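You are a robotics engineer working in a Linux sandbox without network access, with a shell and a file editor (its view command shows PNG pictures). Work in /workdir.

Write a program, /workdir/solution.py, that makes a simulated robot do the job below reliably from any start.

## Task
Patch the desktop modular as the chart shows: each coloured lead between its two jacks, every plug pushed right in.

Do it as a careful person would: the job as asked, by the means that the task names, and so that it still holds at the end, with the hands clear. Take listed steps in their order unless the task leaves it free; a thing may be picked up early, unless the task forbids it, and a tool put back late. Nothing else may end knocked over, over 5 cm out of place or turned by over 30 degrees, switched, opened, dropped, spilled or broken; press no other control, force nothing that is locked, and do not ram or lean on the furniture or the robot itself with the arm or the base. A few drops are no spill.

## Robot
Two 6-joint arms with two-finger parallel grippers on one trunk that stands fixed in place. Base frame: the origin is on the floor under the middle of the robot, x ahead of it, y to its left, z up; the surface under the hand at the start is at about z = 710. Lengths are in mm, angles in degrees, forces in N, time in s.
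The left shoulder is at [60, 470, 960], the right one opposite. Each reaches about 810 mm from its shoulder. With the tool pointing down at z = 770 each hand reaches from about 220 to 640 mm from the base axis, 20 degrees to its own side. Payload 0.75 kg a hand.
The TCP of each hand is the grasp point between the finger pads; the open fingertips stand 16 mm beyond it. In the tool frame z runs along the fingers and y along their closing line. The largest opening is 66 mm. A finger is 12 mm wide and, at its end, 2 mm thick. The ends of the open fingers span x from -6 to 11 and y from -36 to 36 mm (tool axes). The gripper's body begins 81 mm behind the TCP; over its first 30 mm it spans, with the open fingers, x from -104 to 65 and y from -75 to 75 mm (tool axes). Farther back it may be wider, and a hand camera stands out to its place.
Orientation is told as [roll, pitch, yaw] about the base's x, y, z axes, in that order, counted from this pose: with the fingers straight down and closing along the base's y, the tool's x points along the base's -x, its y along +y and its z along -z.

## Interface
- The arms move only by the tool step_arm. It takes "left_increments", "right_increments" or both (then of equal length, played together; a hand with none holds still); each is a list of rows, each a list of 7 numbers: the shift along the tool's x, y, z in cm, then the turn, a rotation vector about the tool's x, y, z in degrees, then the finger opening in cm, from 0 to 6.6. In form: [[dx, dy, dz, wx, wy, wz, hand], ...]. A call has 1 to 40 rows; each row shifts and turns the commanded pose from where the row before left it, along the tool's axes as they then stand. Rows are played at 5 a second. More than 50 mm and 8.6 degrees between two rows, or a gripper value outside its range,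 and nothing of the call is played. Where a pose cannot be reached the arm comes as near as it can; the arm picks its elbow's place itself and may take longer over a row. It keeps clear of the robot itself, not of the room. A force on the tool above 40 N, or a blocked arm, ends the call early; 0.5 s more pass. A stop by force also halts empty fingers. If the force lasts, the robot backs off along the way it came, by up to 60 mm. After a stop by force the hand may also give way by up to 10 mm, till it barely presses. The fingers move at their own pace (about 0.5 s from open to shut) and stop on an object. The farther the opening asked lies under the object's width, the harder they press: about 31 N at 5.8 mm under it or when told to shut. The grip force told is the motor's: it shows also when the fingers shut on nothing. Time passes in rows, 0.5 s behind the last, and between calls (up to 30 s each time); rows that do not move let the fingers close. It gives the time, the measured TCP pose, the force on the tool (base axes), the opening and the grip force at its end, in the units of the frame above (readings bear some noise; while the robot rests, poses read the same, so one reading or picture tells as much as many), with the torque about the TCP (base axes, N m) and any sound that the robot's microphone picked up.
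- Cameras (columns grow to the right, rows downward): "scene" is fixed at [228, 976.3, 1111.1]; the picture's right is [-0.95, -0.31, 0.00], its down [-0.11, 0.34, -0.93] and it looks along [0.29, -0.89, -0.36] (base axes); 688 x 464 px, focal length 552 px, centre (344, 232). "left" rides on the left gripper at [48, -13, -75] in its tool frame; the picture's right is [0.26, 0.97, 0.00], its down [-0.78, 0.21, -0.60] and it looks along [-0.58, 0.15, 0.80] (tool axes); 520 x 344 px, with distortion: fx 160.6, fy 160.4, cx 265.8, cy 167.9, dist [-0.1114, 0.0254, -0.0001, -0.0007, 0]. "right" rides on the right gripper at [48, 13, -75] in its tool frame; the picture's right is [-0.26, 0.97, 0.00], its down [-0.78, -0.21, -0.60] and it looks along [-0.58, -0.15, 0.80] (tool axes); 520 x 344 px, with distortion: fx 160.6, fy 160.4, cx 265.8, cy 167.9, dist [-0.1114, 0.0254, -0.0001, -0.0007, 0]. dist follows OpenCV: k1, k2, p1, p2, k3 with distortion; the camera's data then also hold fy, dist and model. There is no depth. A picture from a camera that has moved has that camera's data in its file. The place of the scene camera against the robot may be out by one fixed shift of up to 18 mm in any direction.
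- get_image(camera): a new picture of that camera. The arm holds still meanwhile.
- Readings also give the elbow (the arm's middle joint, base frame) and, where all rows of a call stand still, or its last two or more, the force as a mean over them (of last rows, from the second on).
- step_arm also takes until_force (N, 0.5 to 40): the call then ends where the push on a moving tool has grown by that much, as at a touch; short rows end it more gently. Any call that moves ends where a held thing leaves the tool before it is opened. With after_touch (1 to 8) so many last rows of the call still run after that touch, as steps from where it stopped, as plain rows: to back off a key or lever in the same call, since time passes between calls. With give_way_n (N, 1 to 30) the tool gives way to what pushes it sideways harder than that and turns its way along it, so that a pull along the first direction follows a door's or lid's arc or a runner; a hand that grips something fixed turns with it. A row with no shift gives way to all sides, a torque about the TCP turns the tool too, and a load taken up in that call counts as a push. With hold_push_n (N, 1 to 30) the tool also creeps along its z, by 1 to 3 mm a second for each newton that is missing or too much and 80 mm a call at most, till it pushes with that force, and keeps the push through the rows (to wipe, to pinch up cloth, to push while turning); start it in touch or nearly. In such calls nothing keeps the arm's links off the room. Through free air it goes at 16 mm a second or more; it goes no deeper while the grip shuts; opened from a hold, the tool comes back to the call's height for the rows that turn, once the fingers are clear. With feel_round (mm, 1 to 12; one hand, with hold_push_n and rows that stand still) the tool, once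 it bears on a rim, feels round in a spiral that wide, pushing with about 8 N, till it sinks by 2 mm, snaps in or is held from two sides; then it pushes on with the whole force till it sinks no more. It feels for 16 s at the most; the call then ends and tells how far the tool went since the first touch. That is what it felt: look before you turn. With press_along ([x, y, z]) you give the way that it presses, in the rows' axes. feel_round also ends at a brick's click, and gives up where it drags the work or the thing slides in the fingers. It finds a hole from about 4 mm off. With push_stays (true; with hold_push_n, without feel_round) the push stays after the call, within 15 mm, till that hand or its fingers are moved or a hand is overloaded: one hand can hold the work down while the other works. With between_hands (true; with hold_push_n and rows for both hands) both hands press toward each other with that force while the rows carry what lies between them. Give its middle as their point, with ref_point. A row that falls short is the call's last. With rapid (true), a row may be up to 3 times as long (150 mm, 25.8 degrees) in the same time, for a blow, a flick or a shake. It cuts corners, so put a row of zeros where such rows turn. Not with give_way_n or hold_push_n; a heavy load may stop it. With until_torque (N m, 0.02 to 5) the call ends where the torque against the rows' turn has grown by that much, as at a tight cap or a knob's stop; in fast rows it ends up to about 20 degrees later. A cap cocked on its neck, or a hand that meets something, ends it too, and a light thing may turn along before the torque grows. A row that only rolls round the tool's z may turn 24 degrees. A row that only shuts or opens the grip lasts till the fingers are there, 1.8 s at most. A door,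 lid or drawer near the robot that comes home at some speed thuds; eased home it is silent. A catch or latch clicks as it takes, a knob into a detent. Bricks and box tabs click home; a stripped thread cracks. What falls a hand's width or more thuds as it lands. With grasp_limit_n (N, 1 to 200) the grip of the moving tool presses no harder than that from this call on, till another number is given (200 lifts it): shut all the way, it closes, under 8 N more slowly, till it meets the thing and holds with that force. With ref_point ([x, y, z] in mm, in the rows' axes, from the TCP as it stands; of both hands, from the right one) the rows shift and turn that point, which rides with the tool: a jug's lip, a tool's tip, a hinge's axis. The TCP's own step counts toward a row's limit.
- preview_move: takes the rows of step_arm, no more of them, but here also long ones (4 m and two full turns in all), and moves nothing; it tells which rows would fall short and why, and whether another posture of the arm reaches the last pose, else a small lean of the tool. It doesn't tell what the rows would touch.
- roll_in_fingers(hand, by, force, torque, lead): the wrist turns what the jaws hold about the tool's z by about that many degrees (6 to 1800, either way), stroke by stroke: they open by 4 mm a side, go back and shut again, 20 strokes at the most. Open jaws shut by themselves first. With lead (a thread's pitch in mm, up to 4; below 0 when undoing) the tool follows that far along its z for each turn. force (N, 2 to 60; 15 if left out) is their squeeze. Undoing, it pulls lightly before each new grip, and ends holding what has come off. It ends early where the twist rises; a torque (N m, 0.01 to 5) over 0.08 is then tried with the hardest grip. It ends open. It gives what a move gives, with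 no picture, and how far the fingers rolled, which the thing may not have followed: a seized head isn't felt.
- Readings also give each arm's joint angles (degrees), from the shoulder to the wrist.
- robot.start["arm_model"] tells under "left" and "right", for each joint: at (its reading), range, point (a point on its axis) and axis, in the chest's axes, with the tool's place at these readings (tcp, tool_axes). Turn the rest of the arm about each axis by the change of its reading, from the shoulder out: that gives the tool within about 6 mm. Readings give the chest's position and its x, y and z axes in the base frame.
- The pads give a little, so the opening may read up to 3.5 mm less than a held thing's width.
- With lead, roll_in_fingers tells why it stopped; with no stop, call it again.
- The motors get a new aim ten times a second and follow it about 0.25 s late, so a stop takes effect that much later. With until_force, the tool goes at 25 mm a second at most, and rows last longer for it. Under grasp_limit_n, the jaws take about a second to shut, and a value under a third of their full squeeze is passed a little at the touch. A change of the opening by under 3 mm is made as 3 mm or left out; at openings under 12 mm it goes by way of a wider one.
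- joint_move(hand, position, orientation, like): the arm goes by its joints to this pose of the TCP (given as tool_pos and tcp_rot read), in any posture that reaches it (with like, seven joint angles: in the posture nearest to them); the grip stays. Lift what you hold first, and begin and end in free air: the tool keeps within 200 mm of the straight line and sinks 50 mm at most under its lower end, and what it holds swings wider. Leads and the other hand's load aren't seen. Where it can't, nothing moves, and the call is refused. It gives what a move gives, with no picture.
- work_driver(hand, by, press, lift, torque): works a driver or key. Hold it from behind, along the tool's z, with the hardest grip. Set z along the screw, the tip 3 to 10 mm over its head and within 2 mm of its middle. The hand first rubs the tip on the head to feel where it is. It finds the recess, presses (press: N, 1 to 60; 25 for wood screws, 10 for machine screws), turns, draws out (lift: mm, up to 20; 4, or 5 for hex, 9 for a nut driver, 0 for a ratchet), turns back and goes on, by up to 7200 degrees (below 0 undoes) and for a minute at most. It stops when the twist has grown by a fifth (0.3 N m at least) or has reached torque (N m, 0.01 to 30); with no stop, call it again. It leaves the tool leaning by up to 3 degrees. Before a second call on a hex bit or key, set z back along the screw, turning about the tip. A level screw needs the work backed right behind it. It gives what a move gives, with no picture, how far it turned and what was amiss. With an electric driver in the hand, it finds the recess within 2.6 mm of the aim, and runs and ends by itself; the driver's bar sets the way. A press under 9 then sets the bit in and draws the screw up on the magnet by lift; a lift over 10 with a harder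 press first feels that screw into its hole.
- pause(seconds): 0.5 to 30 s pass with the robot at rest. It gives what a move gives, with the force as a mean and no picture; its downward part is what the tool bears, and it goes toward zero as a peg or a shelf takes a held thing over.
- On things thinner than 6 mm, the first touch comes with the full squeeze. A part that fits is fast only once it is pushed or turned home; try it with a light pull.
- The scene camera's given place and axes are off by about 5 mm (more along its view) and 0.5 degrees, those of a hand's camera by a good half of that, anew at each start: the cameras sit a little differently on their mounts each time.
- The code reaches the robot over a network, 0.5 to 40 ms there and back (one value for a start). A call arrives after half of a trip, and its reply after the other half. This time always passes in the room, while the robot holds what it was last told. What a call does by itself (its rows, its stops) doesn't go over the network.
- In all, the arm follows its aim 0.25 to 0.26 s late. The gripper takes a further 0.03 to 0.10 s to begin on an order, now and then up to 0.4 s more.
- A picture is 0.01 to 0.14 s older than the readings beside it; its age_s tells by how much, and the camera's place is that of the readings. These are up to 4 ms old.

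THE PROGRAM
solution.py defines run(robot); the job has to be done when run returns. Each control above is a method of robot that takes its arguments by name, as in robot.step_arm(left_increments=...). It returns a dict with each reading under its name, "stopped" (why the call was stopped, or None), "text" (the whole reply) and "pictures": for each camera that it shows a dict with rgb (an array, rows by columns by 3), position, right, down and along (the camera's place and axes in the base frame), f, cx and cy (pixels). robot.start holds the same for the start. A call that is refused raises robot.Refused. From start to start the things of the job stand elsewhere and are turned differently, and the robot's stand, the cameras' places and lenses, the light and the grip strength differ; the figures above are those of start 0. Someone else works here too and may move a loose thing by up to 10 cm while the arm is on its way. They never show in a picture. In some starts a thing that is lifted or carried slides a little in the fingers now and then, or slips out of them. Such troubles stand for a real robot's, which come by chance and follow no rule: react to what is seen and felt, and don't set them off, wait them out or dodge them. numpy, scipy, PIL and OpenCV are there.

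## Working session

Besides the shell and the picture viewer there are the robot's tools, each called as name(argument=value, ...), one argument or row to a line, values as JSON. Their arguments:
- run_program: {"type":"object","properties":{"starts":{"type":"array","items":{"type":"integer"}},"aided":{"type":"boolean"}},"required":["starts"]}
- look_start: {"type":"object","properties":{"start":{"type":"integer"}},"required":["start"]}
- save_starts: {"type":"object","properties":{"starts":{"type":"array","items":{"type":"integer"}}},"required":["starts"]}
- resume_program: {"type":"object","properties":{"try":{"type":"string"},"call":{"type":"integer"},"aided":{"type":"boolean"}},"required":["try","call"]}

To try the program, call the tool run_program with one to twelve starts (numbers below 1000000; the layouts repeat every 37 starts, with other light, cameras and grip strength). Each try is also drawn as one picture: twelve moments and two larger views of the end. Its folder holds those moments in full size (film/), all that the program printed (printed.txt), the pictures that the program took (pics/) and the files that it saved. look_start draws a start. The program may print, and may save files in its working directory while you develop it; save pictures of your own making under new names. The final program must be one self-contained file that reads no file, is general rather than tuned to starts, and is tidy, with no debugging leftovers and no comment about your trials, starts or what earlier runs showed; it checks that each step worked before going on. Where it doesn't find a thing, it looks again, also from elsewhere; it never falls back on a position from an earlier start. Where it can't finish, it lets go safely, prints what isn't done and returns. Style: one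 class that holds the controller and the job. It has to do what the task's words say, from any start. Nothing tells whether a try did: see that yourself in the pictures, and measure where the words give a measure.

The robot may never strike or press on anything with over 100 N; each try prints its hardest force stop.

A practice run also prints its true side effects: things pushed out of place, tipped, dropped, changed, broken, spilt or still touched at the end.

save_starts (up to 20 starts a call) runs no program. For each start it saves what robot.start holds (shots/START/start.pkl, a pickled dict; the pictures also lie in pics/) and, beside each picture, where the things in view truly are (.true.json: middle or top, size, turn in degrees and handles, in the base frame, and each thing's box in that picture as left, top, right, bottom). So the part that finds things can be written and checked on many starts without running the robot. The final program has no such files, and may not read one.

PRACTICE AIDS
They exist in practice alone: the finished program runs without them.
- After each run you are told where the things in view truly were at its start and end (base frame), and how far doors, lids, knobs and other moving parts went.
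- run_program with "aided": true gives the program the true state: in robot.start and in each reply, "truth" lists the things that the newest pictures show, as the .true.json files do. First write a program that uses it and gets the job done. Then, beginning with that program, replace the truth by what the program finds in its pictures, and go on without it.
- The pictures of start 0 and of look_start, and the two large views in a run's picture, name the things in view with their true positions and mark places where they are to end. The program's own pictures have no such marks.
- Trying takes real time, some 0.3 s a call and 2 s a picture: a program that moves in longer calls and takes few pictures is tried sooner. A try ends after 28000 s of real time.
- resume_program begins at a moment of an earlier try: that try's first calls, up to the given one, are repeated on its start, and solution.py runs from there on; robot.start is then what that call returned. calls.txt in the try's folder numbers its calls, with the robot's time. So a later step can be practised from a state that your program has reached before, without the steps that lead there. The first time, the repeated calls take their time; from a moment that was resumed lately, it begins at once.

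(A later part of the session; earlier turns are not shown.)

```bash
cd /workdir && cat src/10_head* && sed -n 228,245p src/60_job*
```

```text
"""Patch a desktop modular as its chart shows, with two arms and their hand cameras.

Lengths are in mm, angles in degrees, forces in N, all in the robot's base frame.
A pose is a pair (position, matrix whose columns are the axes).
A jack is a pair (column from the left, row from the back).
"""
import collections
import functools
import itertools
import warnings
from types import SimpleNamespace

import cv2
import numpy as np
from scipy import ndimage
from scipy.optimize import least_squares
from scipy.spatial.transform import Rotation

HANDS = ("left", "right")
SIDE = {"left": 1, "right": -1}
OTHER = {"left": "right", "right": "left"}
UP = np.array([0.0, 0.0, 1.0])

# The arms. The left one is the mirror image of the right one.
SHOULDER = np.array([60.0, -470.0, 960.0])
UPPER_ARM = np.array([59.55, 0.0, 300.0])
FOREARM, HAND_LENGTH = 300.0, 199.7
JOINT_RANGE = np.array([[-175, 175], [-104, 70], [2, 178], [-175, 175], [-105, 126], [-175, 175]], float)
MIRROR = np.diag([1.0, -1.0, 1.0])
FLANGE = np.array([[0.0, 0.0, 1.0], [0.0, 1.0, 0.0], [-1.0, 0.0, 0.0]])
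TOOL_DOWN = np.diag([-1.0, 1.0, -1.0])
WIDE_OPEN = 66.0
# How far a motor's aim has to lead its joint to bear the weight, and how much more to overcome friction.
WEIGHT_LAG = np.array([0.0, -1.15, -0.4, 0.0, 0.0, 0.0])
FRICTION_LAG = np.array([0.15, 0.88, 0.38, 0.24, 0.26, 0.15])
# The motors act like springs, in N m for each degree that a joint lags.
STIFFNESS = np.array([1.0, 4.8, 4.2, 1.3, 1.9, 1.0])
# Likely size of an arm's errors: six joint offsets, then the shift and the turn of its camera.
ERROR_SIZE = np.array([1.2, 1.0, 1.0, 2.5, 2.0, 2.5, 3, 3, 4, 0.3, 0.3, 0.3])

# The modular, in its own frame: the origin lies on the panel amid the jacks.
JACKS = [(column, row) for column in range(6) for row in range(3)]
JACK_PLACES = np.array([[(1 - row) * 42.0, (2.5 - column) * 62.0, 0.0] for column, row in JACKS])
KNOB_PLACES = np.array([[90.0, (2.5 - column) * 62.0, 0.0] for column in range(6)])
BEFORE_JACKS = KNOB_PLACES * [0, 1, 1] - [84, 0, 0]
CASE_LOW, CASE_HIGH = np.array([-72.0, -202.0, -60.0]), np.array([127.0, 202.0, 3.0])
PANEL_LOW, PANEL_HIGH = np.array([-70.0, -187.0]), np.array([124.0, 187.0])
CASE_HEIGHT = 34.0
DESK_Z = 710.0
STAND_LOW, STAND_HIGH = np.array([-400.0, -750.0, 0.0]), np.array([200.0, 750.0, 835.0])
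DESK_LOW, DESK_HIGH = np.array([270.0, -700.0]), np.array([810.0, 700.0])


def turn(vector):
    """Matrix of a rotation vector."""
    return cv2.Rodrigues(np.radians(np.asarray(vector, float)))[0]


def turn_vector(matrix):
    return Rotation.from_matrix(matrix).as_rotvec(degrees=True)


def about_x(angle):
    return turn([angle, 0, 0])


def about_y(angle):
    return turn([0, angle, 0])


def about_z(angle):
    return turn([0, 0, angle])


def unit(vector):
    vector = np.asarray(vector, float)
    return vector / np.maximum(np.linalg.norm(vector, axis=-1, keepdims=True), 1e-9)


def length(vector):
    return np.linalg.norm(vector, axis=-1)


def heading(vector):
    return np.degrees(np.arctan2(vector[1], vector[0]))


def wrap(angle):
    return (angle + 180) % 360 - 180


def swing(start, end):
    """The smallest rotation that takes one direction to another."""
    axis = np.cross(unit(start), unit(end))
    return turn(unit(axis) * np.degrees(np.arctan2(length(axis), unit(start) @ unit(end))))


def arm_frames(hand, joints):
    """Elbow, wrist, TCP and tool axes at six joint angles."""
    axes = about_z(joints[0]) @ about_y(joints[1])
    elbow = SHOULDER + axes @ UPPER_ARM
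    axes = axes @ about_y(joints[2] - 90)
    wrist = elbow + FOREARM * axes[:, 0]
    axes = axes @ about_x(joints[3]) @ about_y(joints[4]) @ about_x(joints[5]) @ FLANGE
    tcp = wrist + HAND_LENGTH * axes[:, 2]
    if hand == "left":
        return MIRROR @ elbow, MIRROR @ wrist, MIRROR @ tcp, MIRROR @ axes @ MIRROR
    return elbow, wrist, tcp, axes


def forward(hand, joints):
    return arm_frames(hand, joints)[2:]


def inverse(hand, position, axes, spare_reach=6.0, spare_angle=5.0):
    """The postures that reach a pose, with something to spare."""
    if hand == "left":
        position, axes = MIRROR @ position, MIRROR @ axes @ MIRROR
    wrist = position - HAND_LENGTH * axes[:, 2] - SHOULDER
    span, upper = length(wrist), length(UPPER_ARM)
    if not 120 < span < upper + FOREARM - spare_reach:
        return []
    rise = np.degrees(np.arcsin(wrist[2] / span))
    at_shoulder = np.degrees(np.arccos((upper ** 2 + span ** 2 - FOREARM ** 2) / (2 * upper * span)))
    at_wrist = np.degrees(np.arccos((FOREARM ** 2 + span ** 2 - upper ** 2) / (2 * FOREARM * span)))
    waist = heading(wrist)
    shoulder = 90 - rise - at_shoulder - np.degrees(np.arctan2(UPPER_ARM[0], UPPER_ARM[2]))
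    elbow = 90 - rise + at_wrist - shoulder
    rest = (about_z(waist) @ about_y(shoulder + elbow - 90)).T @ axes @ FLANGE.T
    bend = np.degrees(np.arccos(np.clip(rest[0, 0], -1, 1)))
    first = np.degrees(np.arctan2(rest[1, 0], -rest[2, 0]))
    last = np.degrees(np.arctan2(rest[0, 1], rest[0, 2]))
    postures = [np.array([waist, shoulder, elbow, first, bend, last]),
                np.array([waist, shoulder, elbow, wrap(first + 180), -bend, wrap(last + 180)])]
    return [q for q in postures
            if np.all(q > JOINT_RANGE[:, 0] + spare_angle) and np.all(q < JOINT_RANGE[:, 1] - spare_angle)]


def posed(hand, joints, position, axes):
    """The posture with a pose, next to a posture that nearly has it."""
    joints = np.array(joints, float)

    def offset(pose, origin):
        return np.concatenate([pose[0] - origin[0], 170 * cv2.Rodrigues(pose[1] @ origin[1].T)[0][:, 0]])

    for _ in range(3):
        now = forward(hand, joints)
        slopes = 10 * np.column_stack([offset(forward(hand, joints + change), now) for change in 0.1 * np.eye(6)])
        joints += np.linalg.solve(slopes.T @ slopes + 0.05 * np.eye(6), slopes.T @ offset((position, axes), now))
    return joints


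def tool_point(hand, joints, point):
    tcp, axes = forward(hand, joints)
    return tcp + axes @ point


def lead_per_newton(hand, joints, point):
    """How far each motor's aim has to lead for a point of the tool to push with 1 N along each base axis."""
    slopes = [tool_point(hand, joints + change, point) - tool_point(hand, joints - change, point) for change in np.eye(6) / 2]
    return np.degrees(slopes) / 1000 / STIFFNESS[:, None]


def placed(hand, joints, position, point=(0, 0, 0), tolerance=1.0):
    """The posture with the same wrist angles that brings a point of the tool nearest to a position."""
    joints = np.array(joints, float)
    for _ in range(8):
        now = tool_point(hand, joints, point)
        if length(position - now) < tolerance:
            break
        slopes = np.column_stack([tool_point(hand, joints + change, point) - now for change in np.eye(6)[:3]])
        joints[:3] += np.clip(np.linalg.solve(slopes.T @ slopes + 0.1 * np.eye(3), slopes.T @ (position - now)), -15, 15)
        joints[:3] = np.clip(joints[:3], [-170, -95, 22], [170, 65, 170])
    return joints


def rows_needed(start, end, stride, twist):
    """How many rows of a length and an angle lie between two poses."""
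    return max(length(end[0] - start[0]) / stride, length(turn_vector(start[1].T @ end[1])) / twist)


def paced(hand, way, stride):
    """Postures along a way, evenly spaced and at most a stride apart."""
    poses = [forward(hand, joints) for joints in way]
    marks = np.cumsum([0] + [1e-6 + rows_needed(*pair, stride, 7) for pair in zip(poses, poses[1:])])
    stops = np.linspace(0, marks[-1], int(marks[-1]) + 2)
    return np.column_stack([np.interp(stops, marks, angles) for angles in np.transpose(way)])


def finger_section(opening, z):
    """Corners of the cut through one finger at a depth z along the tool."""
    back = np.clip((16 - z) / 64, 0, 1)
    xs = (-6 - 16 * back, 7 + 21 * back)
    ys = (opening / 2, opening / 2 + 2.5 + 22 * back)
    return np.array([[x, y, z] for x in xs for y in ys])


def block(xs, ys, zs):
    return np.array(list(itertools.product(xs, ys, zs)), float)


@functools.lru_cache
def finger_points(opening):
    corners = np.concatenate([finger_section(opening, z) for z in range(16, -70, -7)])
    one = np.concatenate([corners, corners * [0, 1, 1]])
    return np.concatenate([one, one @ MIRROR])


BODY_POINTS = np.concatenate([
    block((-28, 0, 27), np.arange(-50, 51, 10), (-68, -79, -90)),
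    block((-17, 0, 17), (-75, -63, 63, 75), (-68, -79, -90)),
    block((-100, -88, -74, -60), (-21, -7, 7, 21), (-96,)),
    block((-104, -82, -60), (-21, -7, 7, 21), (-108, -120, -132)),
    block((45, 55, 65), (-24, -12, 0, 12, 24), (-74, -85, -95)),
    block((-35, 0, 35), (-35, 0, 35), (-115, -140, -170, -200, -225))])


def box_distance(points, low, high):
    """Signed distance of points from a box."""
    out = np.maximum(low - points, points - high)
    return length(np.maximum(out, 0)) + np.minimum(out.max(-1), 0)


def post_distance(points, feet, radius, height):
    """Signed distance of points from the nearest of some upright posts."""
    offset = points[:, None] - feet
    out = np.stack([length(offset[..., :2]) - radius, offset[..., 2] - height], -1)
    return (length(np.maximum(out, 0)) + np.minimum(out.max(-1), 0)).min(1)


def camera_place(hand):
    return np.array([48.0, -13.0 * SIDE[hand], -74.5])


def project(view, points):
    """Pixels of points; those outside the camera's field land far off the picture."""
    local = (np.asarray(points, float) - view.position) @ view.axes
    depth = np.maximum(local[..., 2], 1e-3)
    x, y = np.clip(local[..., 0] / depth, -4, 4), np.clip(local[..., 1] / depth, -4, 4)
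    r2 = x * x + y * y
    k1, k2, p1, p2, k3 = view.distortion
    radial = 1 + r2 * (k1 + r2 * (k2 + r2 * k3))
    u = x * radial + 2 * p1 * x * y + p2 * (r2 + 2 * x * x)
    v = y * radial + 2 * p2 * x * y + p1 * (r2 + 2 * y * y)
    return np.stack([u, v], -1) * view.focal + view.centre


def rays(view, pixels):
    matrix = np.array([[view.focal[0], 0, view.centre[0]], [0, view.focal[1], view.centre[1]], [0, 0, 1]])
    flat = cv2.undistortPointsIter(np.asarray(pixels, float).reshape(-1, 1, 2), matrix, view.distortion,
                                   None, None, (3, 40, 1e-6)).reshape(-1, 2)
    return unit(np.column_stack([flat, np.ones(len(flat))]) @ view.axes.T)


def pick_up(image, pixels):
    """Values of an image at a list or table of pixels; zero off the picture."""
    table = pixels.astype(np.float32).reshape(-1, pixels.shape[-2], 2)
    values = cv2.remap(image, table, None, cv2.INTER_LINEAR)
    return values.reshape(pixels.shape[:-1] + image.shape[2:])


def level_grid(low, high, z, pitch=1.0):
    x, y = np.meshgrid(np.arange(low[0], high[0], pitch), np.arange(low[1], high[1], pitch), indexing="ij")
    return np.stack([x, y, np.full_like(x, z)], -1)


def shifted(image, down, right):
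    return cv2.warpAffine(image, np.float32([[1, 0, -right], [0, 1, -down]]), image.shape[1::-1],
                          borderMode=cv2.BORDER_REPLICATE)


def find_rings(view, low, high, z):
    """Places of the bright jack rings that a picture shows in a level rectangle."""
    grid = level_grid(low, high, z)
    pixels = project(view, grid)
    bright = cv2.GaussianBlur(np.log(pick_up(view.rgb, pixels).mean(-1) + 25), (0, 0), 0.8)
    contrast = np.sort([shifted(bright, 5.5 * c, 5.5 * s) - shifted(bright, 10.5 * c, 10.5 * s)
                        for c, s in ((np.cos(a), np.sin(a)) for a in np.arange(12) * np.pi / 6)], axis=0)
    mean = contrast.mean(0)
    free = ndimage.minimum_filter(pick_up(view.free, pixels), 21, mode="constant") > 0.99
    peaks = free & (mean == ndimage.maximum_filter(mean, 9)) & (contrast[:4].mean(0) > 0.22)
    places = []
    for i, j in zip(*np.nonzero(peaks)):
        offset = [0.5 * (a - c) / min(a - 2 * b + c, -1e-6) for a, b, c in (mean[i - 1:i + 2, j], mean[i, j - 1:j + 2])]
        places.append(grid[i, j] + [*offset, 0])
    return np.array(places).reshape(-1, 3)


def match_grid(expected, bare, seen, reach):
    """Pair expected points with seen ones, allowing for a shift within reach, some skew and some perspective.

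    Nothing should be seen at the bare points. Gives the indices into both lists and the shift of the middle.
    """
    points = np.concatenate([expected, bare])
    wanted = np.arange(len(points)) < len(expected)
    x, y = (points - expected.mean(0)).T / 100
    basis, restraint = np.column_stack([x ** 0, x, y, x * y, y * y]), np.diag([1e-6, 0.05, 0.05, 0.5, 0.5])
    offsets = seen[None] - points[:, None]
    best, result = 0, ([], [], np.zeros(2))
    for anchor, index in zip(*np.nonzero(length(offsets[wanted]) <= reach)):
        field = np.tile(offsets[anchor, index], (len(points), 1))
        for radius, limit in ((70, 16), (140, 12), (200, 11), (400, 9), (400, 5)) if reach > 10 else ((400, 3),):
            misses = length(offsets - field[:, None])
            near = wanted & (misses.min(1) < limit) & (length(points - points[anchor]) < radius)
            warp = np.linalg.solve(basis[near].T @ basis[near] + restraint, basis[near].T @ offsets[near, misses.argmin(1)[near]])
            field = basis @ warp
        left = length(offsets - field[:, None]).min(1)
        score = (np.sum(1 - np.minimum(left[near] / 5, 1) ** 2) - np.sum(left[~wanted] < 10)
                 - length(warp[0]) / reach - np.sum(warp[1:] ** 2) / 600)
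        if score > best:
            best, result = score, (np.nonzero(near)[0], misses.argmin(1)[near], warp[0])
    return result

            self.play(hand, [self.pushing_aim(hand, pad, joints, idle, 0.0, sense * push * side)])
            places.append(self.point_of(hand, pad))
        self.play(hand, [self.pushing_aim(hand, pad, joints, idle, 0.0)])
        return (places[0] - places[1]) @ side < 2.8 + 0.3 * push * give

    def take_standing(self, grasp):
        """Draw a plug out of the jack in which it stands."""
        hand, jack = grasp.hand, grasp.jack
        mouth = self.grip_standing(grasp, fussy=True)
        if mouth is None:
            return False
        depth = self.slide(hand, mouth, 4, min(18 + 3 * self.setbacks["pull", jack], 26))
        if 4 < depth < 10:
            self.relax(hand)
            depth = self.slide(hand, mouth, 4, 26)
        if depth > 4:
            self.setbacks["pull", jack] += 1
            self.depths[jack] = (self.depths[jack] + depth) / 2
```

```bash
cd /workdir && cat src/40_plugs* src/20_vision*
```

```text
    # ---- Plugs in pictures

    def support_z(self, points):
        """Height of the desk or the panel under points."""
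        on_case = box_distance(self.to_panel(points)[..., :2], CASE_LOW[:2], CASE_HIGH[:2]) < 0
        return np.where(on_case, self.panel[2], self.desk_z())

    def add_cues(self, view, colour):
        """Give a picture its maps of what is in sight, of a lead's colour, of greyness and of light."""
        tints = self.tints(view)
        wooden = (length(tints - WOOD) < 0.2) & (view.free > 0)
        wood = np.median(tints[wooden], axis=0) if wooden.sum() > 2000 else WOOD
        grey = np.clip(1.2 - 1.2 * length(tints) / length(wood), 0, 1)
        light = np.log(view.rgb.max(-1) + 15)
        view.colour = colour
        view.cues = np.dstack([view.free, colour_map(tints, colour, wood), grey, light]).astype(np.float32)

    def spot_plugs(self, view, colour):
        """Plugs of a colour that seem to lie on the desk or the panel, the clearest first."""
        self.add_cues(view, colour)
        paint = cv2.GaussianBlur(view.cues[..., 1] * view.free, (0, 0), 2)
        peaks = np.argwhere((paint > 0.28) & (paint >= ndimage.maximum_filter(paint, 3) - 0.02)
                            & (ndimage.uniform_filter(paint, 41) < 0.6))
        if not len(peaks):
            return []
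        sights = rays(view, peaks[np.argsort(-paint[tuple(peaks.T)]), ::-1])
        sights = sights[sights[:, 2] < -0.35]
        hits = [view.position + sights * ((z + BARREL_RADIUS - view.position[2]) / sights[:, 2:])
                for z in (self.panel[2], self.desk_z())]
        middles = np.where(self.support_z(hits[0])[:, None] > self.desk_z(), *hits)
        seeds = middles[np.sort(np.unique(np.round(middles / 4), axis=0, return_index=True)[1])]
        seeds = seeds[(length(seeds - view.position) < 520) & (self.chart_distance(seeds) > 0)
                      & (box_distance(seeds[:, :2], DESK_LOW, DESK_HIGH) < 0)][:600]
        if not len(seeds):
            return []
        yaws = np.arange(0, 360, 12.0)
        axes = np.tile(direction(yaws, 0), (len(seeds), 1))
        scores = loose_plug_score([view], np.repeat(seeds, len(yaws), 0) - BARREL_MIDDLE * axes, axes).reshape(len(seeds), -1)
        plugs, tried = [], []
        for index in np.argsort(-scores.max(1)):
            if scores[index].max() < 0.5 or len(tried) >= 8:
                break
            if all(length(seeds[index] - earlier) > 12 for earlier in tried):
                tried.append(seeds[index])
                plug = self.fit_lying([view], [*seeds[index], yaws[scores[index].argmax()], 0], (3, 3, 0, 6, 0))
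                plugs += [plug] if plug.score > 0.85 and np.all(plug.parts[:3] > (0.25, 0.35, 0.12)) else []
        plugs.sort(key=lambda plug: -plug.score)
        return [plug for k, plug in enumerate(plugs) if all(length(plug.middle - p.middle) > 11 for p in plugs[:k])]

    def fit_lying(self, views, start, spread):
        """Fit a loose plug by the middle of its barrel, its yaw and its pitch; lying flat is favoured."""
        def score(values):
            axes = direction(values[:, 3], values[:, 4])
            lift = values[:, 2] - self.support_z(values[:, :3]) - BARREL_RADIUS
            doubt = 0.012 * np.minimum(np.abs(lift), 6) + 0.006 * np.minimum(np.abs(values[:, 4]), 10)
            return loose_plug_score(views, values[:, :3] - BARREL_MIDDLE * axes, axes) - doubt

        values, best = climb(score, start, spread)
        axis = direction(values[3], values[4])
        centre = values[:3] - BARREL_MIDDLE * axis
        parts = np.mean([loose_plug_evidence(view, centre[None], axis[None]) for view in views], axis=0)[:, 0]
        return SimpleNamespace(middle=values[:3], centre=centre, axis=axis, values=values, score=best, parts=parts,
                               colour=views[0].colour)

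    def fit_hold(self, view, hold):
        """Measure how a plug lies in the fingers: its tilt, slide, depth, side shift and skew."""
        red, green, blue = np.moveaxis(view.rgb * np.exp(-np.insert(self.white[view.hand], 1, 0)), -1, 0)
        warmth = (red - blue) / max(np.median(red - blue), 15)
        view.contrasts = np.dstack([view.cues[..., 1], -warmth]).astype(np.float32)

        def poses(values):
            axes = direction(values[:, 4], values[:, 0])
            inward = direction(0.0, values[:, 0] + 90)
            pads = hold.pad + values[:, 2:3] * inward + values[:, 3:4] * [0, 1, 0]
            return pads + (values[:, 1:2] - GRIP_AT) * axes, axes

        def evidence(values):
            centres, axes = poses(values)
            return np.array(near_plug_evidence(view, centres @ view.tool[1].T + view.tool[0], axes @ view.tool[1].T))

        def score(values):
            paint, metal, edges = evidence(values)
            moved = np.log1p(((values[:, :2] - hold.values[:2]) / (2, 3)) ** 2).sum(1)
            return 0.5 * paint + 0.5 * metal + edges - 0.008 * moved - 0.006 * np.sum((values[:, 2:] / (1.5, 1.2, 0.8)) ** 2, axis=1)

        grid = np.array(list(itertools.product(hold.values[0] + np.arange(-42, 43, 3), np.arange(-18, 13, 1.5), (0,),
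                                               (-1.5, 0, 1.5), (0,))))
        starts = [hold.values, grid[score(grid).argmax()]]
        values = max((climb(score, start, (2.5, 1.5, 1, 1, 1), 9) for start in starts), key=lambda found: found[1])[0]
        (centre,), (axis,) = poses(values[None])
        paint, metal, edges = evidence(values[None])[:, 0]
        return SimpleNamespace(pad=hold.pad, axis=axis, centre=centre, values=values, paint=paint, metal=metal, edges=edges)

    def standing_centre(self, jack):
        return self.jack_place(jack) + (PLUG_TIP - self.depth_in(jack)) * UP

    def misses_at(self, plug):
        """How often a plug could not be picked up where it seems to lie."""
        return sum(length(place - plug.centre) < 20 for place in self.failed_picks[plug.colour])

    def loose_plugs(self, view, colour):
        """The loose plugs of a colour in a picture, without any that line up with one in a jack."""
        stands = [self.standing_centre(jack) - BARREL_MIDDLE * UP for jack in self.jacks_with(colour)]
        return [plug for plug in self.spot_plugs(view, colour) if self.misses_at(plug) < 4
                and all(length(np.cross(unit(plug.middle - view.position), stand - view.position)) > 14 for stand in stands)]

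    def jacks_with(self, colour):
        return [jack for jack in self.standing if self.standing[jack] == colour]

    def look_down(self, spot, height, aside=0.0, spin=0.0):
        """A picture of a spot on the desk, taken by the hand on its side, which keeps well within the desk's edges."""
        hand = "left" if spot[1] > 0 else "right"
        target = np.array([spot[0], spot[1], self.desk_z()])
        eye = np.clip(target + [-30, aside * SIDE[hand], height], [0, -560, 0], [700, 560, 2000])
        return self.look(hand, eye, target, spin * SIDE[hand], margin=35)

    def note_leads(self, view):
        """Remember where a picture shows the leads that have not been seen yet."""
        for colour in self.wiring:
            if colour not in self.last_seen:
                plugs = self.loose_plugs(view, colour)[:2]
                self.last_seen.update({colour: [plug.centre for plug in plugs]} if plugs else {})

    def survey(self):
        """Look over the desk on both sides of the modular until every lead has been seen."""
        for x, y in ((520, 330), (640, 430), (430, 430)):
            for side in (-1, 1):
                view = len(self.last_seen) < len(self.wiring) and self.look_down((x, self.panel[1] + y * side), 280)
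                if view:
                    self.note_leads(view)

    def search(self, colour, thorough):
        """Yield the loose plugs of a colour that each of ever more pictures shows, likely places first.

        Short of a thorough search, it looks only near where they were, and not among the cables on the panel.
        """
        hints = self.last_seen.get(colour, [])
        anchors = hints or [self.jack_place(jack) for jack in self.jacks_with(colour)]
        spots = [(x, self.panel[1] + y * side, spin) for side in (1, -1) for x, y, spin in
                 ((620, 290, 0), (600, 480, 0), (480, 300, 0), (460, 480, 0), (340, 320, -90), (720, 380, 0),
                  (560, 100, 0), (400, 100, 0), (310, 100, -90))[:9 if thorough else 5]]
        spots.sort(key=lambda spot: min((length(anchor[:2] - spot[:2]) for anchor in anchors), default=0))
        for x, y, spin in [(*hint[:2], 0) for hint in hints[:1]] + spots[:None if thorough else 2]:
            view = self.look_down((x, y), 260, spin=spin)
            plugs = [plug for plug in (self.loose_plugs(view, colour) if view else ())
                     if self.support_z(plug.middle) < self.panel[2] or thorough and plug.score > 1.1]
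            if plugs:
                yield view, plugs

    def find_plugs(self, colour, thorough):
        """The loose plugs of a lead, each seen from two sides."""
        wanted = 2 - len(self.jacks_with(colour))
        for first, guesses in self.search(colour, thorough):
            for aside in (90, -90) if abs(guesses[0].centre[1]) < 450 else (-90, -150):
                second = self.look_down(guesses[0].centre, 200, aside)
                if second is None:
                    continue
                self.add_cues(second, colour)
                plugs = [self.fit_pair(first, second, guess) for guess in guesses[:wanted + 1]]
                plugs = sorted((plug for plug in plugs if plug), key=lambda plug: -plug.score)[:wanted]
                if plugs:
                    self.last_seen[colour] = [plug.centre for plug in plugs]
                    return plugs
        return []

    def fit_pair(self, first, second, guess):
        """Fit a loose plug to two pictures, flat on its support or higher up along the first line of sight."""
        up_sight = (first.position - guess.middle) / (first.position - guess.middle)[2]
        lowest = self.desk_z() + BARREL_RADIUS - guess.middle[2]
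        starts = np.array([[*(guess.middle + rise * up_sight), guess.values[3], pitch]
                           for rise in np.arange(lowest, 50, 3) for pitch in (-36, -24, -12, 0, 12, 24, 36)])
        axes = direction(starts[:, 3], starts[:, 4])
        best = starts[loose_plug_score([first, second], starts[:, :3] - BARREL_MIDDLE * axes, axes).argmax()]
        flat = self.fit_lying([second], guess.values, (4, 4, 0, 3, 0))
        if flat.score > 1.0 and length(flat.middle - guess.middle) < 5 and abs(wrap(flat.values[3] - guess.values[3])) < 5:
            return flat
        plug = self.fit_lying([first, second], best, (3, 3, 3, 5, 7))
        return plug if plug.score > 0.8 and plug.parts[0] > 0.25 and plug.parts[3] > 0.8 else None

    def sight_jack(self, view, jack):
        """Where a picture shows the mouth of a jack, going by the rings around it; None if it can't tell."""
        if not self.match_rings(view, 9):
            return None
        place = self.jack_place(jack)
        rings = self.from_panel(JACK_PLACES[view.jacks]) - place

        def misses(error):
            pixels = project(view, place + error[:3] + rings @ turn(error[3:]).T)
            return np.concatenate([(pixels - view.pixels).ravel() / 0.5, error / (3, 3, 2.5, 0.4, 0.4, 0.4)])

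        error = least_squares(misses, np.zeros(6), loss="soft_l1").x
        return place + error[:3] if length(error[:2]) < 7 else None

    def shows_plug(self, view, jack):
        return self.measure_standing(view, jack, self.jack_place(jack))[1] > 0.55

    def measure_standing(self, view, jack, mouth):
        """How deep a picture shows the plug in a jack, near the depth that it is thought to have, and how clearly."""
        self.add_cues(view, self.standing[jack])
        depths = self.depth_in(jack) + np.arange(-7, 5.1, 0.5)
        centres = mouth + (PLUG_TIP - depths[:, None]) * UP
        sight, paint, _, _ = sample_plug(view, centres, np.tile(-UP, (len(depths), 1)))
        best = np.argmax(sight["barrel"] * (paint["barrel"] - 0.33 * paint["collar"] - 0.33 * paint["relief"]))
        return depths[best], sight["barrel"][best] * (paint["barrel"][best] - 0.5 * paint["by barrel"][best])


# The chart leans back on its stand and draws the panel at full size. In its own frame
# x runs up the sheet from the desk, y to the left and z out of the sheet.
CHART_LEAN = 30.0
CHART_DOTS = np.concatenate([JACK_PLACES, KNOB_PLACES * [0.955, 1, 1]]) * 0.99 + [140, 0, 0]
CHART_LOW, CHART_HIGH = np.array([0.0, -211.0, -200.0]), np.array([304.0, 211.0, 0.0])

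# Colours as (log red - log green, log blue - log green) against white.
COLOURS = {"yellow": (0.12, -0.64), "orange": (0.49, -0.45), "red": (0.66, -0.12),
           "purple": (0.27, 0.46), "blue": (-0.24, 0.36), "green": (-0.36, -0.35)}
WOOD = np.array([0.26, -0.38])

# A plug, along its axis from its middle toward its tip.
PLUG_BACK, BARREL_BACK, BARREL_MIDDLE, PLUG_TIP = -41.0, -29.0, -13.5, 40.0
BARREL_RADIUS = 7.0
GRIP_AT = -19.0
PLUG_OPENING = 26.0
FINGERTIP = np.array([7.0, 0.0, 16.0])
PLUG_POINTS = np.arange(-40, 41, 10.0)
# How deep the tip is in a jack when the plug just stands in it, and when it is home.
STANDING, HOME = 12.0, 30.0
# How far apart a lead's plugs may be, and how near its loose end is dragged when the other end goes to a jack.
LEAD_SPAN, LEAD_DRAG = 275.0, 210.0
# The way of a hand that sets a hanging lead down, from the place where its free end is to land.
HOIST_WAY = np.array([[80, 0, 500], [75, 0, 420], [10, 5, 340], [-80, 15, 260], [-160, 20, 190]], float)
# From where the fingers come, in turn, to sweep a cable from under a plug.
SWEEP_SIDES = (160, 225, 125, 190)
# How clearly a picture has to show a plug in a jack for its depth to be trusted.
CLEAR = 0.65
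# The merit of a grasp or an approach with nothing in its way.
FULL_MERIT = 1.6


def tint(rgb):
    logs = np.log(rgb + 10)
    return np.stack([logs[..., 0] - logs[..., 1], logs[..., 2] - logs[..., 1]], -1)


def colour_map(tints, colour, wood=None):
    """From 0 to 1, how much tints are a lead's colour rather than another's, grey or wood."""
    wanted = np.array(COLOURS[colour])
    rivals = [np.array(value) for name, value in COLOURS.items() if name != colour] + [np.zeros(2)]
    ramps = [1.2 * ((tints - rival) @ (wanted - rival)) / np.sum((wanted - rival) ** 2) for rival in rivals]
    for rival in () if wood is None else (wood, 1.4 * wood):
        gap = max(length(wanted - rival), 0.15)
        ramps.append(((tints - rival) @ unit(wanted - rival) - 0.015) / (gap * np.clip(2 * gap, 0.55, 0.85)))
    return np.clip(np.min(ramps, axis=0), 0, 1).astype(np.float32)


def plug_template():
    """Sample points on and beside a plug, as (along, across, toward the camera), and their groups."""
    def on(along, radius, across):
        return [(s, x * radius, radius * np.sqrt(1 - x * x)) for s in along for x in across]

    def beside(along, across):
        return [(s, x * side, 0) for s in along for x in across for side in (-1, 1)]

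    barrel, shaft = np.linspace(-27.5, 0.5, 8), np.linspace(15, 38, 6)
    groups = {"barrel": on(barrel, 7, (-0.8, -0.4, 0, 0.4, 0.8)), "by barrel": beside(barrel, (8.5, 11)),
              "relief": on((-39, -36, -33, -31), 4, (-0.5, 0, 0.5)), "by relief": beside((-39, -36), (6.5, 9)),
              "cable": on((-44, -48, -52), 2.5, (-0.4, 0.4)), "by cable": beside((-46, -51), (5.5,)),
              "collar": on((4, 7, 10), 5, (-0.6, 0, 0.6)),
              "shaft": on(shaft, 3.2, (-0.5, 0, 0.5)), "by shaft": beside(shaft, (5.5, 7.5)) + on((43, 46), 2, (-0.5, 0.5))}
    members = np.repeat(np.eye(len(groups)), [len(group) for group in groups.values()], axis=0)
    return list(groups), np.concatenate(list(groups.values())), members / members.sum(0)


PARTS, TEMPLATE, PART_MEANS = plug_template()


def plug_outline():
    """Pairs of points just inside and just outside a plug's edges, with the weights of their paint and their metal."""
    pairs = []
    for along, radius, weights in ((np.linspace(-9, 0, 5), 7.0, (0.2, 0)), ((4.5, 7, 9.5), 5.7, (0, 0.1)),
                                   (np.linspace(18, 36, 7), 2.9, (0, 0.2))):
        pairs += [((s, side * (radius - 0.9), 0), (s, side * (radius + 0.9), 0), np.array(weights) / 2 / len(along))
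                  for s in along for side in (-1, 1)]
    for x in np.linspace(-0.6, 0.6, 5):
        rim = 7 * x, 7 * np.sqrt(1 - x * x)
        pairs += [((0.9, *rim), (2.7, *rim), (0.25 / 5, 0)), ((38.6 - x * x, 2.2 * x, 2.4), (41.0 - x * x, 2.2 * x, 2.4), (0, 0.25 / 5))]
    return [np.array(column, float) for column in zip(*pairs)]


INSIDE, OUTSIDE, EDGE_WEIGHTS = plug_outline()
PAINTED = np.array([(s, x, np.sqrt(49 - x * x)) for s in np.linspace(-27, 0.5, 12) for x in (-3.5, 0, 3.5)])
UNPAINTED = np.array([(s, x, 6) for s in (4, 6, 8) for x in (-3, 0, 3)] + [(s, 0, 1) for s in (-38, -40)]
                     + [(s, x, 0) for s in (-9, -4) for x in (-8.5, 8.5)], float)
METAL = np.array([(s, x, 2.5) for s in np.linspace(6, 38, 17) for x in (-1, 1)])
BEYOND = np.array([(s, x, 2.5) for s in np.linspace(41.5, 50, 5) for x in (-1, 1)])


def on_plugs(view, centres, axes, points):
    """Pixels of points given as (along, across, toward the camera), for many plug poses."""
    across = unit(np.cross(axes, centres - view.position))
    return project(view, centres[:, None] + points @ np.stack([axes, across, np.cross(axes, across)], 1))


def near_plug_evidence(view, centres, axes):
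    """For a plug close to the camera and above wood: how well its paint, its metal and its outline are seen."""
    painted, unpainted, metal, beyond = (pick_up(view.cues, on_plugs(view, centres, axes, points)).mean(1)
                                         for points in (PAINTED, UNPAINTED, METAL, BEYOND))
    inside, outside = (pick_up(view.contrasts, on_plugs(view, centres, axes, points)) for points in (INSIDE, OUTSIDE))
    return (painted[:, 1] - unpainted[:, 1], metal[:, 2] - 0.5 * beyond[:, 2],
            np.sum(np.tanh(1.5 * (inside - outside)) * EDGE_WEIGHTS, axis=(1, 2)))


def sample_plug(view, centres, axes):
    """For many plug poses: by part, how much of it is in sight and the mean of each of the picture's cues."""
    values = pick_up(view.cues, on_plugs(view, centres, axes, TEMPLATE))
    sight = values[..., 0] @ PART_MEANS
    means = [(values[..., k] * values[..., 0]) @ PART_MEANS / (sight + 1e-3) for k in range(1, values.shape[-1])]
    return [dict(zip(PARTS, table.T)) for table in [sight] + means]


def loose_plug_evidence(view, centres, axes):
    """How well a picture shows a painted barrel, a dark relief and a bare shaft, and how much of them it sees."""
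    sight, paint, grey, light = sample_plug(view, centres, axes)

    def seen(*parts):
        return np.minimum(2.5 * np.min([sight[part] for part in parts], axis=0), 1)

    barrel = paint["barrel"] - 0.8 * paint["by barrel"] - 0.4 * paint["collar"] - 0.3 * paint["shaft"]
    darker = 0.6 * light["barrel"] + 0.4 * np.minimum(light["by relief"], light["barrel"] + 0.4) - light["relief"]
    relief = np.tanh(darker / 0.6) + 0.6 * paint["cable"] - 0.9 * paint["by cable"] - 0.3 * paint["relief"]
    metal = (0.35 * grey["collar"] + 0.65 * grey["shaft"] - grey["by shaft"]
             + 0.5 * grey["by shaft"] * np.tanh((light["shaft"] - light["by shaft"]) / 0.4))
    return (barrel * seen("barrel", "by barrel"), relief * seen("barrel", "relief", "by relief"),
            metal * seen("collar", "shaft", "by shaft"), seen("barrel", "by barrel"))


def loose_plug_score(views, centres, axes):
    barrel, relief, metal, seen = np.sum([loose_plug_evidence(view, centres, axes) for view in views], axis=0)
    return (barrel + 0.4 * relief + 0.5 * metal) / np.maximum(seen, 0.5 * len(views) + 0.5)


def climb(score, start, spread, rounds=7, tries=160):
    """Maximise a score of many parameter sets by sampling ever closer around the best."""
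    draws = np.random.default_rng(0).standard_normal((rounds, tries, len(start)))
    draws[:, 0] = 0
    best, spread = np.array(start, float), np.array(spread, float)
    for draw in draws:
        values = best + draw * spread
        scores = score(values)
        leaders = values[np.argsort(-scores)[:tries // 10]]
        best, spread = leaders[:4].mean(0), 0.35 * spread + 0.65 * leaders.std(0)
    return best, float(score(best[None])[0])


def direction(yaw, pitch):
    yaw, pitch = np.radians(yaw), np.radians(pitch)
    return np.stack([np.cos(yaw) * np.cos(pitch), np.sin(yaw) * np.cos(pitch), np.sin(pitch) + 0 * yaw], -1)


# Sideways forces, in a narrowing spiral, that free a plug which sticks in its jack.
ROCKING = np.linspace(5, 0.5, 14)[:, None] * direction(50.0 * np.arange(14), 0.0)


def hold_axes(axis, outward, tilt):
    """Tool axes for holding a plug from the outward side, with the hand leaning toward its cable by a tilt."""
    sin, cos = np.sin(np.radians(tilt)), np.cos(np.radians(tilt))
    x, z = cos * axis + sin * outward, sin * axis - cos * outward
    return np.column_stack([x, np.cross(z, x), z])


def hold_at(centre, axis):
    """How a plug with about this centre and axis in the tool's frame lies between the fingers."""
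    tilt = np.degrees(np.arctan2(axis[2], axis[0]))
    centre, axis = centre * [1, 0, 1], direction(0.0, tilt)
    return SimpleNamespace(pad=centre + GRIP_AT * axis, axis=axis, centre=centre, values=np.array([tilt, 0.0, 0, 0, 0]),
                           paint=1.0, edges=1.0)


def make_hold(tilt, standing):
    """How a plug is to lie in the tool's frame when it is taken off the desk, or out of a jack."""
    reach = 8.0 if standing else 16 - (6.5 - 6 * np.sin(np.radians(abs(tilt)))) / np.cos(np.radians(tilt))
    axis = direction(0.0, tilt)
    return hold_at(reach * UP - GRIP_AT * axis, axis)


def is_firm(hold):
    """Whether a hold is good enough to put the plug in a jack with."""
    return 8 < hold.values[0] < 64 and -11 < hold.values[1] < 7 and hold.paint > 0.2 and hold.edges > 0.5
```

```bash
cd /workdir && sed -n 1,330p src/30_class*
```

```text
class GiveUp(Exception):
    """A step could not be done."""


class Patcher:
    """Controller of both arms, and the job."""

    def __init__(self, robot):
        self.robot = robot
        self.sounds = []
        self.halted = self.disturbed = False
        self.hardest_push = self.snag_twist = 0.0
        self.take(robot.start)
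        self.command = {}
        self.lags = {hand: np.array([WEIGHT_LAG - FRICTION_LAG, WEIGHT_LAG + FRICTION_LAG]) for hand in HANDS}
        self.grip = {hand: WIDE_OPEN for hand in HANDS}
        self.errors = {hand: np.zeros(12) for hand in HANDS}
        self.panel = np.array([410.0, 0.0, DESK_Z + CASE_HEIGHT, 0.0])
        self.ring_views = []
        self.chart = None
        self.white = {}
        self.held = {hand: None for hand in HANDS}
        self.parked = set()
        self.snagged = set()
        self.wiring = {}
        self.in_work = None
        self.standing = {}
        self.depths = {}
        self.missed = collections.Counter()
        self.seen_home = collections.Counter()
        self.seated = set()
        self.last_seen = {}
        self.landed = {}
        self.failed_picks = collections.defaultdict(list)
        self.setbacks = collections.Counter()

    # ---- Where the arms are

    def read_pose(self, hand):
        axes = Rotation.from_euler("xyz", self.reading[hand + "_tcp_rot"], degrees=True).as_matrix() @ TOOL_DOWN
        return np.array(self.reading[hand + "_tool_pos"], float), axes

    def take(self, reply):
        """Keep a reply. The joint angles are refined by the pose, which is read more finely."""
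        self.reading = reply
        self.read_joints = {hand: posed(hand, np.delete(reply[hand + "_joint angles"], 2), *self.read_pose(hand))
                            for hand in HANDS}
        if reply.get("heard"):
            self.sounds.append(str(reply["heard"]))
            self.disturbed |= "pop" in self.sounds[-1]

    def joints(self, hand):
        return self.read_joints[hand] + self.errors[hand][:6]

    @staticmethod
    def corrected(hand, joints, offsets, position, axes):
        """A pose on the hand as read, moved to where the joint offsets put it."""
        read_tcp, read_axes = forward(hand, joints)
        true_tcp, true_axes = forward(hand, joints + offsets)
        change = true_axes @ read_axes.T
        return true_tcp + change @ (position - read_tcp), change @ axes

    def pose(self, hand):
        return forward(hand, self.joints(hand))

    def point_of(self, hand, point):
        return tool_point(hand, self.joints(hand), point)

    def force(self, hand):
        return np.array(self.reading[hand + "_ft_force"], float)

    def opening(self, hand):
        return self.reading[hand + "_opening"]

    # ---- What stands in their way

    def to_panel(self, points):
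        return (points - self.panel[:3]) @ about_z(self.panel[3])

    def from_panel(self, points):
        return points @ about_z(self.panel[3]).T + self.panel[:3]

    def jack_place(self, jack):
        return self.from_panel(JACK_PLACES[JACKS.index(jack)])

    def desk_z(self):
        return self.panel[2] - CASE_HEIGHT

    def chart_frame(self, x, y, yaw):
        return np.array([x, y, self.desk_z()]), about_z(yaw) @ about_y(CHART_LEAN - 90)

    def chart_distance(self, points):
        origin, axes = self.chart_frame(*(self.chart or (max(self.panel[0] + 140, 580), self.panel[1], 0)))
        spare = np.array([0, 0 if self.chart else 60, 0])
        return box_distance((points - origin) @ axes, CHART_LOW - spare, CHART_HIGH + spare)

    def room_distance(self, points, but=None):
        """Distance of each point from the furniture, the modular, the chart and the plugs in all jacks but one."""
        local = self.to_panel(points)
        distances = [points[:, 2] - self.desk_z(), box_distance(points, STAND_LOW, STAND_HIGH), self.chart_distance(points),
                     box_distance(local, CASE_LOW, CASE_HIGH), post_distance(local, KNOB_PLACES, 13, 20),
                     self.plug_distance(points, but)]
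        return np.min(distances, axis=0)

    def plug_distance(self, points, but=None, radius=BARREL_RADIUS, rise=0.0):
        """Distance of each point from the plugs in the jacks, or from a wider space for their cables."""
        jacks = [jack for jack in self.standing if jack != but]
        if not jacks:
            return np.full(len(points), 1000.0)
        heights = [PLUG_TIP - PLUG_BACK - self.depth_in(jack) + rise for jack in jacks]
        return post_distance(self.to_panel(points), JACK_PLACES[[JACKS.index(jack) for jack in jacks]], radius, heights)

    def depth_in(self, jack):
        return HOME if jack in self.seated else self.depths[jack]

    def clearance(self, hand, joints):
        """How far a hand and what it holds are from everything else."""
        tcp, axes = forward(hand, joints)
        hold = self.held[hand]
        load = [hold.centre + PLUG_POINTS[:, None] * hold.axis] if hold else []
        points = np.concatenate([finger_points(self.grip[hand]), BODY_POINTS] + load)
        return self.room_distance(points @ axes.T + tcp).min()

    # ---- Moving

    def play(self, hand, poses, rest=0):
        """Move the commanded pose through some poses, a row for each; tell whether it went all the way."""
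        self.parked.discard(hand)
        rows, (position, axes) = [], self.command[hand]
        for end in poses + poses[-1:] * rest:
            count = int(rows_needed((position, axes), end, 48, 8.2)) + 1
            twist = turn_vector(axes.T @ end[1]) / count
            for _ in range(count):
                rows.append(np.array([*(axes.T @ (end[0] - position) / count / 10), *twist, self.grip[hand] / 10]).tolist())
                axes = axes @ turn(twist)
            position, axes = end
        for first in range(0, len(rows), 40):
            self.take(self.robot.step_arm(**{hand + "_increments": rows[first:first + 40]}))
            self.halted = bool(self.reading["stopped"])
            if self.halted or "out of reach" in self.reading["text"]:
                self.renew_command(hand)
                return False
        self.command[hand] = poses[-1]
        return True

    def renew_command(self, hand):
        """Make an arm hold where it is, so that its commanded pose is known."""
        if not self.swing_to(hand, self.joints(hand)):
            self.command[hand] = forward(hand, self.read_joints[hand] + self.lags[hand].mean(0))

    def set_grip(self, hand, opening, rest=2):
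        self.grip[hand] = opening
        return self.play(hand, [self.command[hand]], rest)

    def lag(self, hand):
        return posed(hand, self.read_joints[hand], *self.command[hand]) - self.read_joints[hand]

    def strain(self, hand):
        """How far something holds the tool off its aim, beyond what weight and friction account for."""
        joints, lag = self.read_joints[hand], self.lag(hand)
        excess = lag - np.clip(lag, WEIGHT_LAG - FRICTION_LAG, WEIGHT_LAG + FRICTION_LAG)
        return length(forward(hand, joints + excess)[0] - forward(hand, joints)[0])

    def go(self, hand, way, stride=35.0, rest=0):
        """Follow some postures at an even pace, aiming each motor ahead by what its joint lags."""
        way = paced(hand, [self.joints(hand), *way], stride) - self.errors[hand][:6]
        lag, aims = self.lag(hand), []
        for joints, change in zip(way[1:], np.diff(way, axis=0)):
            lag = np.where(np.abs(change) * (len(way) - 1) < 0.06, lag, np.choose(change > 0, self.lags[hand]))
            aims.append(forward(hand, joints + lag))
        return self.play(hand, aims, rest)

    def learn_lags(self, hand, before):
        """After a move through free air, note how far the three big joints lag when they turn down or up."""
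        now, lags = self.read_joints[hand], self.lags[hand]
        lag, moved = self.lag(hand), np.abs(now - before) > 0.1
        up = np.where(moved, now > before, lag > lags.mean(0))
        miss = (lag - np.choose(up, lags)) * (moved | (lag < lags[0]) | (lag > lags[1])) * (np.arange(6) < 3)
        middle = np.clip(lags.mean(0) + 0.45 * miss, WEIGHT_LAG - 0.5 - FRICTION_LAG, WEIGHT_LAG + 0.5 + FRICTION_LAG)
        half = np.clip((lags[1] - lags[0]) / 2 + np.where(up, 0.1, -0.1) * miss, 0.7 * FRICTION_LAG, 1.3 * FRICTION_LAG)
        self.lags[hand] = np.array([middle - half, middle + half])

    def shift(self, hand, *changes, stride=15.0, rest=0):
        """Move the tool in straight lines without turning it."""
        way, (position, axes) = [self.joints(hand)], self.pose(hand)
        for change in changes:
            count = int(length(change) / 15) + 1
            for _ in range(count):
                position = position + change / count
                way.append(posed(hand, way[-1], position, axes))
        return self.go(hand, way[1:], stride, rest)

    def relax(self, hand):
        """Stop pressing on anything."""
        return self.play(hand, [forward(hand, self.read_joints[hand] + self.lags[hand].mean(0))])

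    def creep(self, hand, point, target, wrist=None, stride=8.0):
        """Move a point of the tool by the three big joints; the wrist, which moves in jerks, is left alone unless given."""
        goal = self.joints(hand)
        goal[3:] = goal[3:] if wrist is None else wrist
        return self.go(hand, [placed(hand, goal, target, point, 0.05)], stride)

    def guide(self, hand, point, target, wrist=None, tolerance=1.5):
        """Bring a point of the tool to a target in free air."""
        for attempt in range(4):
            before = self.read_joints[hand]
            moved = self.creep(hand, point, target, None if attempt else wrist)
            if not moved or length(self.force(hand)) > 28 or self.strain(hand) > 16:
                self.relax(hand)
                return False
            self.learn_lags(hand, before)
            miss = length((target - self.point_of(hand, point)) * [1, 1, 0.5])
            if miss < tolerance:
                break
        return miss < tolerance + 3

    def lower(self, hand, point, aim, depths, lag):
        """Lower a point of the tool through some depths below an aim until it lags; gives the depth that it reached."""
        for depth in depths:
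            now = self.point_of(hand, point)
            spot = aim if now[2] > aim[2] + 1 else now
            moved = self.creep(hand, point, np.array([*spot[:2], aim[2] - depth]), stride=3)
            reached = aim[2] - self.point_of(hand, point)[2]
            if not moved or depth - reached > lag:
                break
        return reached

    def pushing_aim(self, hand, point, goal, idle, down, side=(0, 0, 0)):
        """The command with which a point of the tool, at a nearby posture, pushes down (or up) and to a side with given forces.

        A deeper aim alone would push outward as well. The joints that need not move keep their idle lag.
        """
        lead = lead_per_newton(hand, goal, point)
        sense = np.clip((goal - self.joints(hand) + lead @ side) / 0.1, -1, 1)
        sense[1] = np.copysign(1, down)
        lag = idle + np.abs(sense) * (np.choose(sense > 0, self.lags[hand]) - idle)
        return forward(hand, goal - self.errors[hand][:6] + lag + lead @ (side - down * UP))

    def wrist_for(self, hand, point, target, axes):
        """The wrist angles that the arm needs to have the tool's axes so when a point of it is at a target."""
        return posed(hand, self.joints(hand), target - axes @ point, axes)[3:]

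    def swing_to(self, hand, joints):
        """Go to a nearby posture by the joints."""
        joints = joints - self.errors[hand][:6] + self.lags[hand].mean(0)
        position, axes = forward(hand, joints)
        with warnings.catch_warnings():
            warnings.simplefilter("ignore")
            angles = Rotation.from_matrix(axes @ TOOL_DOWN).as_euler("xyz", degrees=True)
        try:
            self.take(self.robot.joint_move(hand=hand, position=position.tolist(), orientation=angles.tolist(),
                                            like=np.insert(joints, 2, 0).tolist()))
        except self.robot.Refused:
            return False
        self.command[hand] = self.read_pose(hand) if self.reading["stopped"] else (position, axes)
        return not self.reading["stopped"]

    def way_over(self, hand, start, goal, level, back):
        """Postures that take the TCP up to a level, straight across as the wrist turns evenly, and down."""
        ends = [forward(hand, joints)[0] for joints in (start, goal)]
        tops = [end + max(level - end[2], 0) * UP for end in ends]
        count = int(max(2, np.ceil(np.abs((goal - start) / [7, 7, 7, 14, 10, 18]).max())))
        return [placed(hand, start + (goal - start) * share,
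                       tops[0] + (tops[1] - tops[0]) * share - [back * np.sin(np.pi * share), 0, 0])
                for share in np.linspace(0, 1, count + 1)]

    def follow(self, hand, way):
        """Follow some postures through free air. Where a cable may catch, go in stretches, and turn back if one does."""
        stride = 25 if self.held[hand] else 35
        way = paced(hand, [self.joints(hand), *way], stride / 3)
        places = np.array([forward(hand, joints)[0] for joints in way])
        from_plugs = self.plug_distance(places[:1])[0] < 120
        done = 0
        while done < len(way) - 1:
            wary = self.standing and (self.held[hand] or from_plugs and length(places[done] - places[0]) < 250)
            beyond = np.nonzero(length(places[done:-3] - places[done]) > (20 if hand in self.snagged else 70))[0]
            end = done + beyond[0] if wary and len(beyond) else len(way) - 1
            went = self.go(hand, way[done + 1:end + 1], stride, rest=2 * (end == len(way) - 1))
            if self.halted or wary and self.strain(hand) > 16:
                self.snagged.add(hand)
                self.disturbed = True
                self.snag_twist = np.array(self.reading[hand + "_ft_torque"]) @ self.pose(hand)[1][:, 2]
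                self.go(hand, way[np.abs(way - self.joints(hand)).sum(1).argmin()::-1], stride)
                return False
            if not went:
                return False
            done = end
        return True

    def travel(self, hand, goal, margin=45.0):
        """Go to a posture through free air, by the lowest way that keeps a margin. A snagged plug is not carried off."""
        for attempt in range(4):
            start = self.joints(hand)
            if hand in self.snagged and self.held[hand]:
                return False
            ways = [self.way_over(hand, start, goal, level, back)
                    for level, back in ((0, 0), (860, 0), (900, 0), (900, 50), (940, 0), (950, 70), (1000, 40), (1060, 80))]
            rooms = [min(margin + 20 * attempt, *(self.clearance(hand, joints) for joints in way)) for way in ways]
            if max(rooms) < 10:
                return False
            went = self.follow(hand, ways[int(np.argmax(rooms))] + [goal])
            if went and (np.abs(self.joints(hand) - goal).max() < 8 or self.swing_to(hand, goal)):
                self.snagged.discard(hand)
                return True
            if hand in self.snagged and not self.held[hand]:
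                self.shake_off(hand, np.copysign(75, self.snag_twist) * (1, -1, 0, -1)[attempt])
        return False

    def shake_off(self, hand, roll):
        """Roll an empty hand so that a cable which hangs on it slides off, and draw it back."""
        start = self.joints(hand)
        tcp, axes = forward(hand, start)
        away = unit(UP * bool(roll) - axes[:, 2])
        for share, rise in itertools.product((1, 0.7, 0.4), (0, 25, 50)):
            rolled = placed(hand, start + [0, 0, 0, 0, 0, -share * roll * SIDE[hand]], tcp + rise * UP)
            back = [placed(hand, rolled, tcp + rise * UP + step * away) for step in (40, 80, 120)]
            way = [(start + rolled) / 2, rolled, *back]
            if abs(rolled[5]) < 172 and min(self.clearance(hand, joints) for joints in way) > 12:
                if self.follow(hand, way[:2]):
                    self.follow(hand, back)
                break

    # ---- Looking

    def place_camera(self, view, errors):
        tcp, axes = view.tool = self.corrected(view.hand, view.joints, errors[:6], *view.read_tool)
        view.position, view.axes = tcp + axes @ (view.mount[0] + errors[6:9]), axes @ view.mount[1] @ turn(errors[9:])

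    def picture(self, hand):
```

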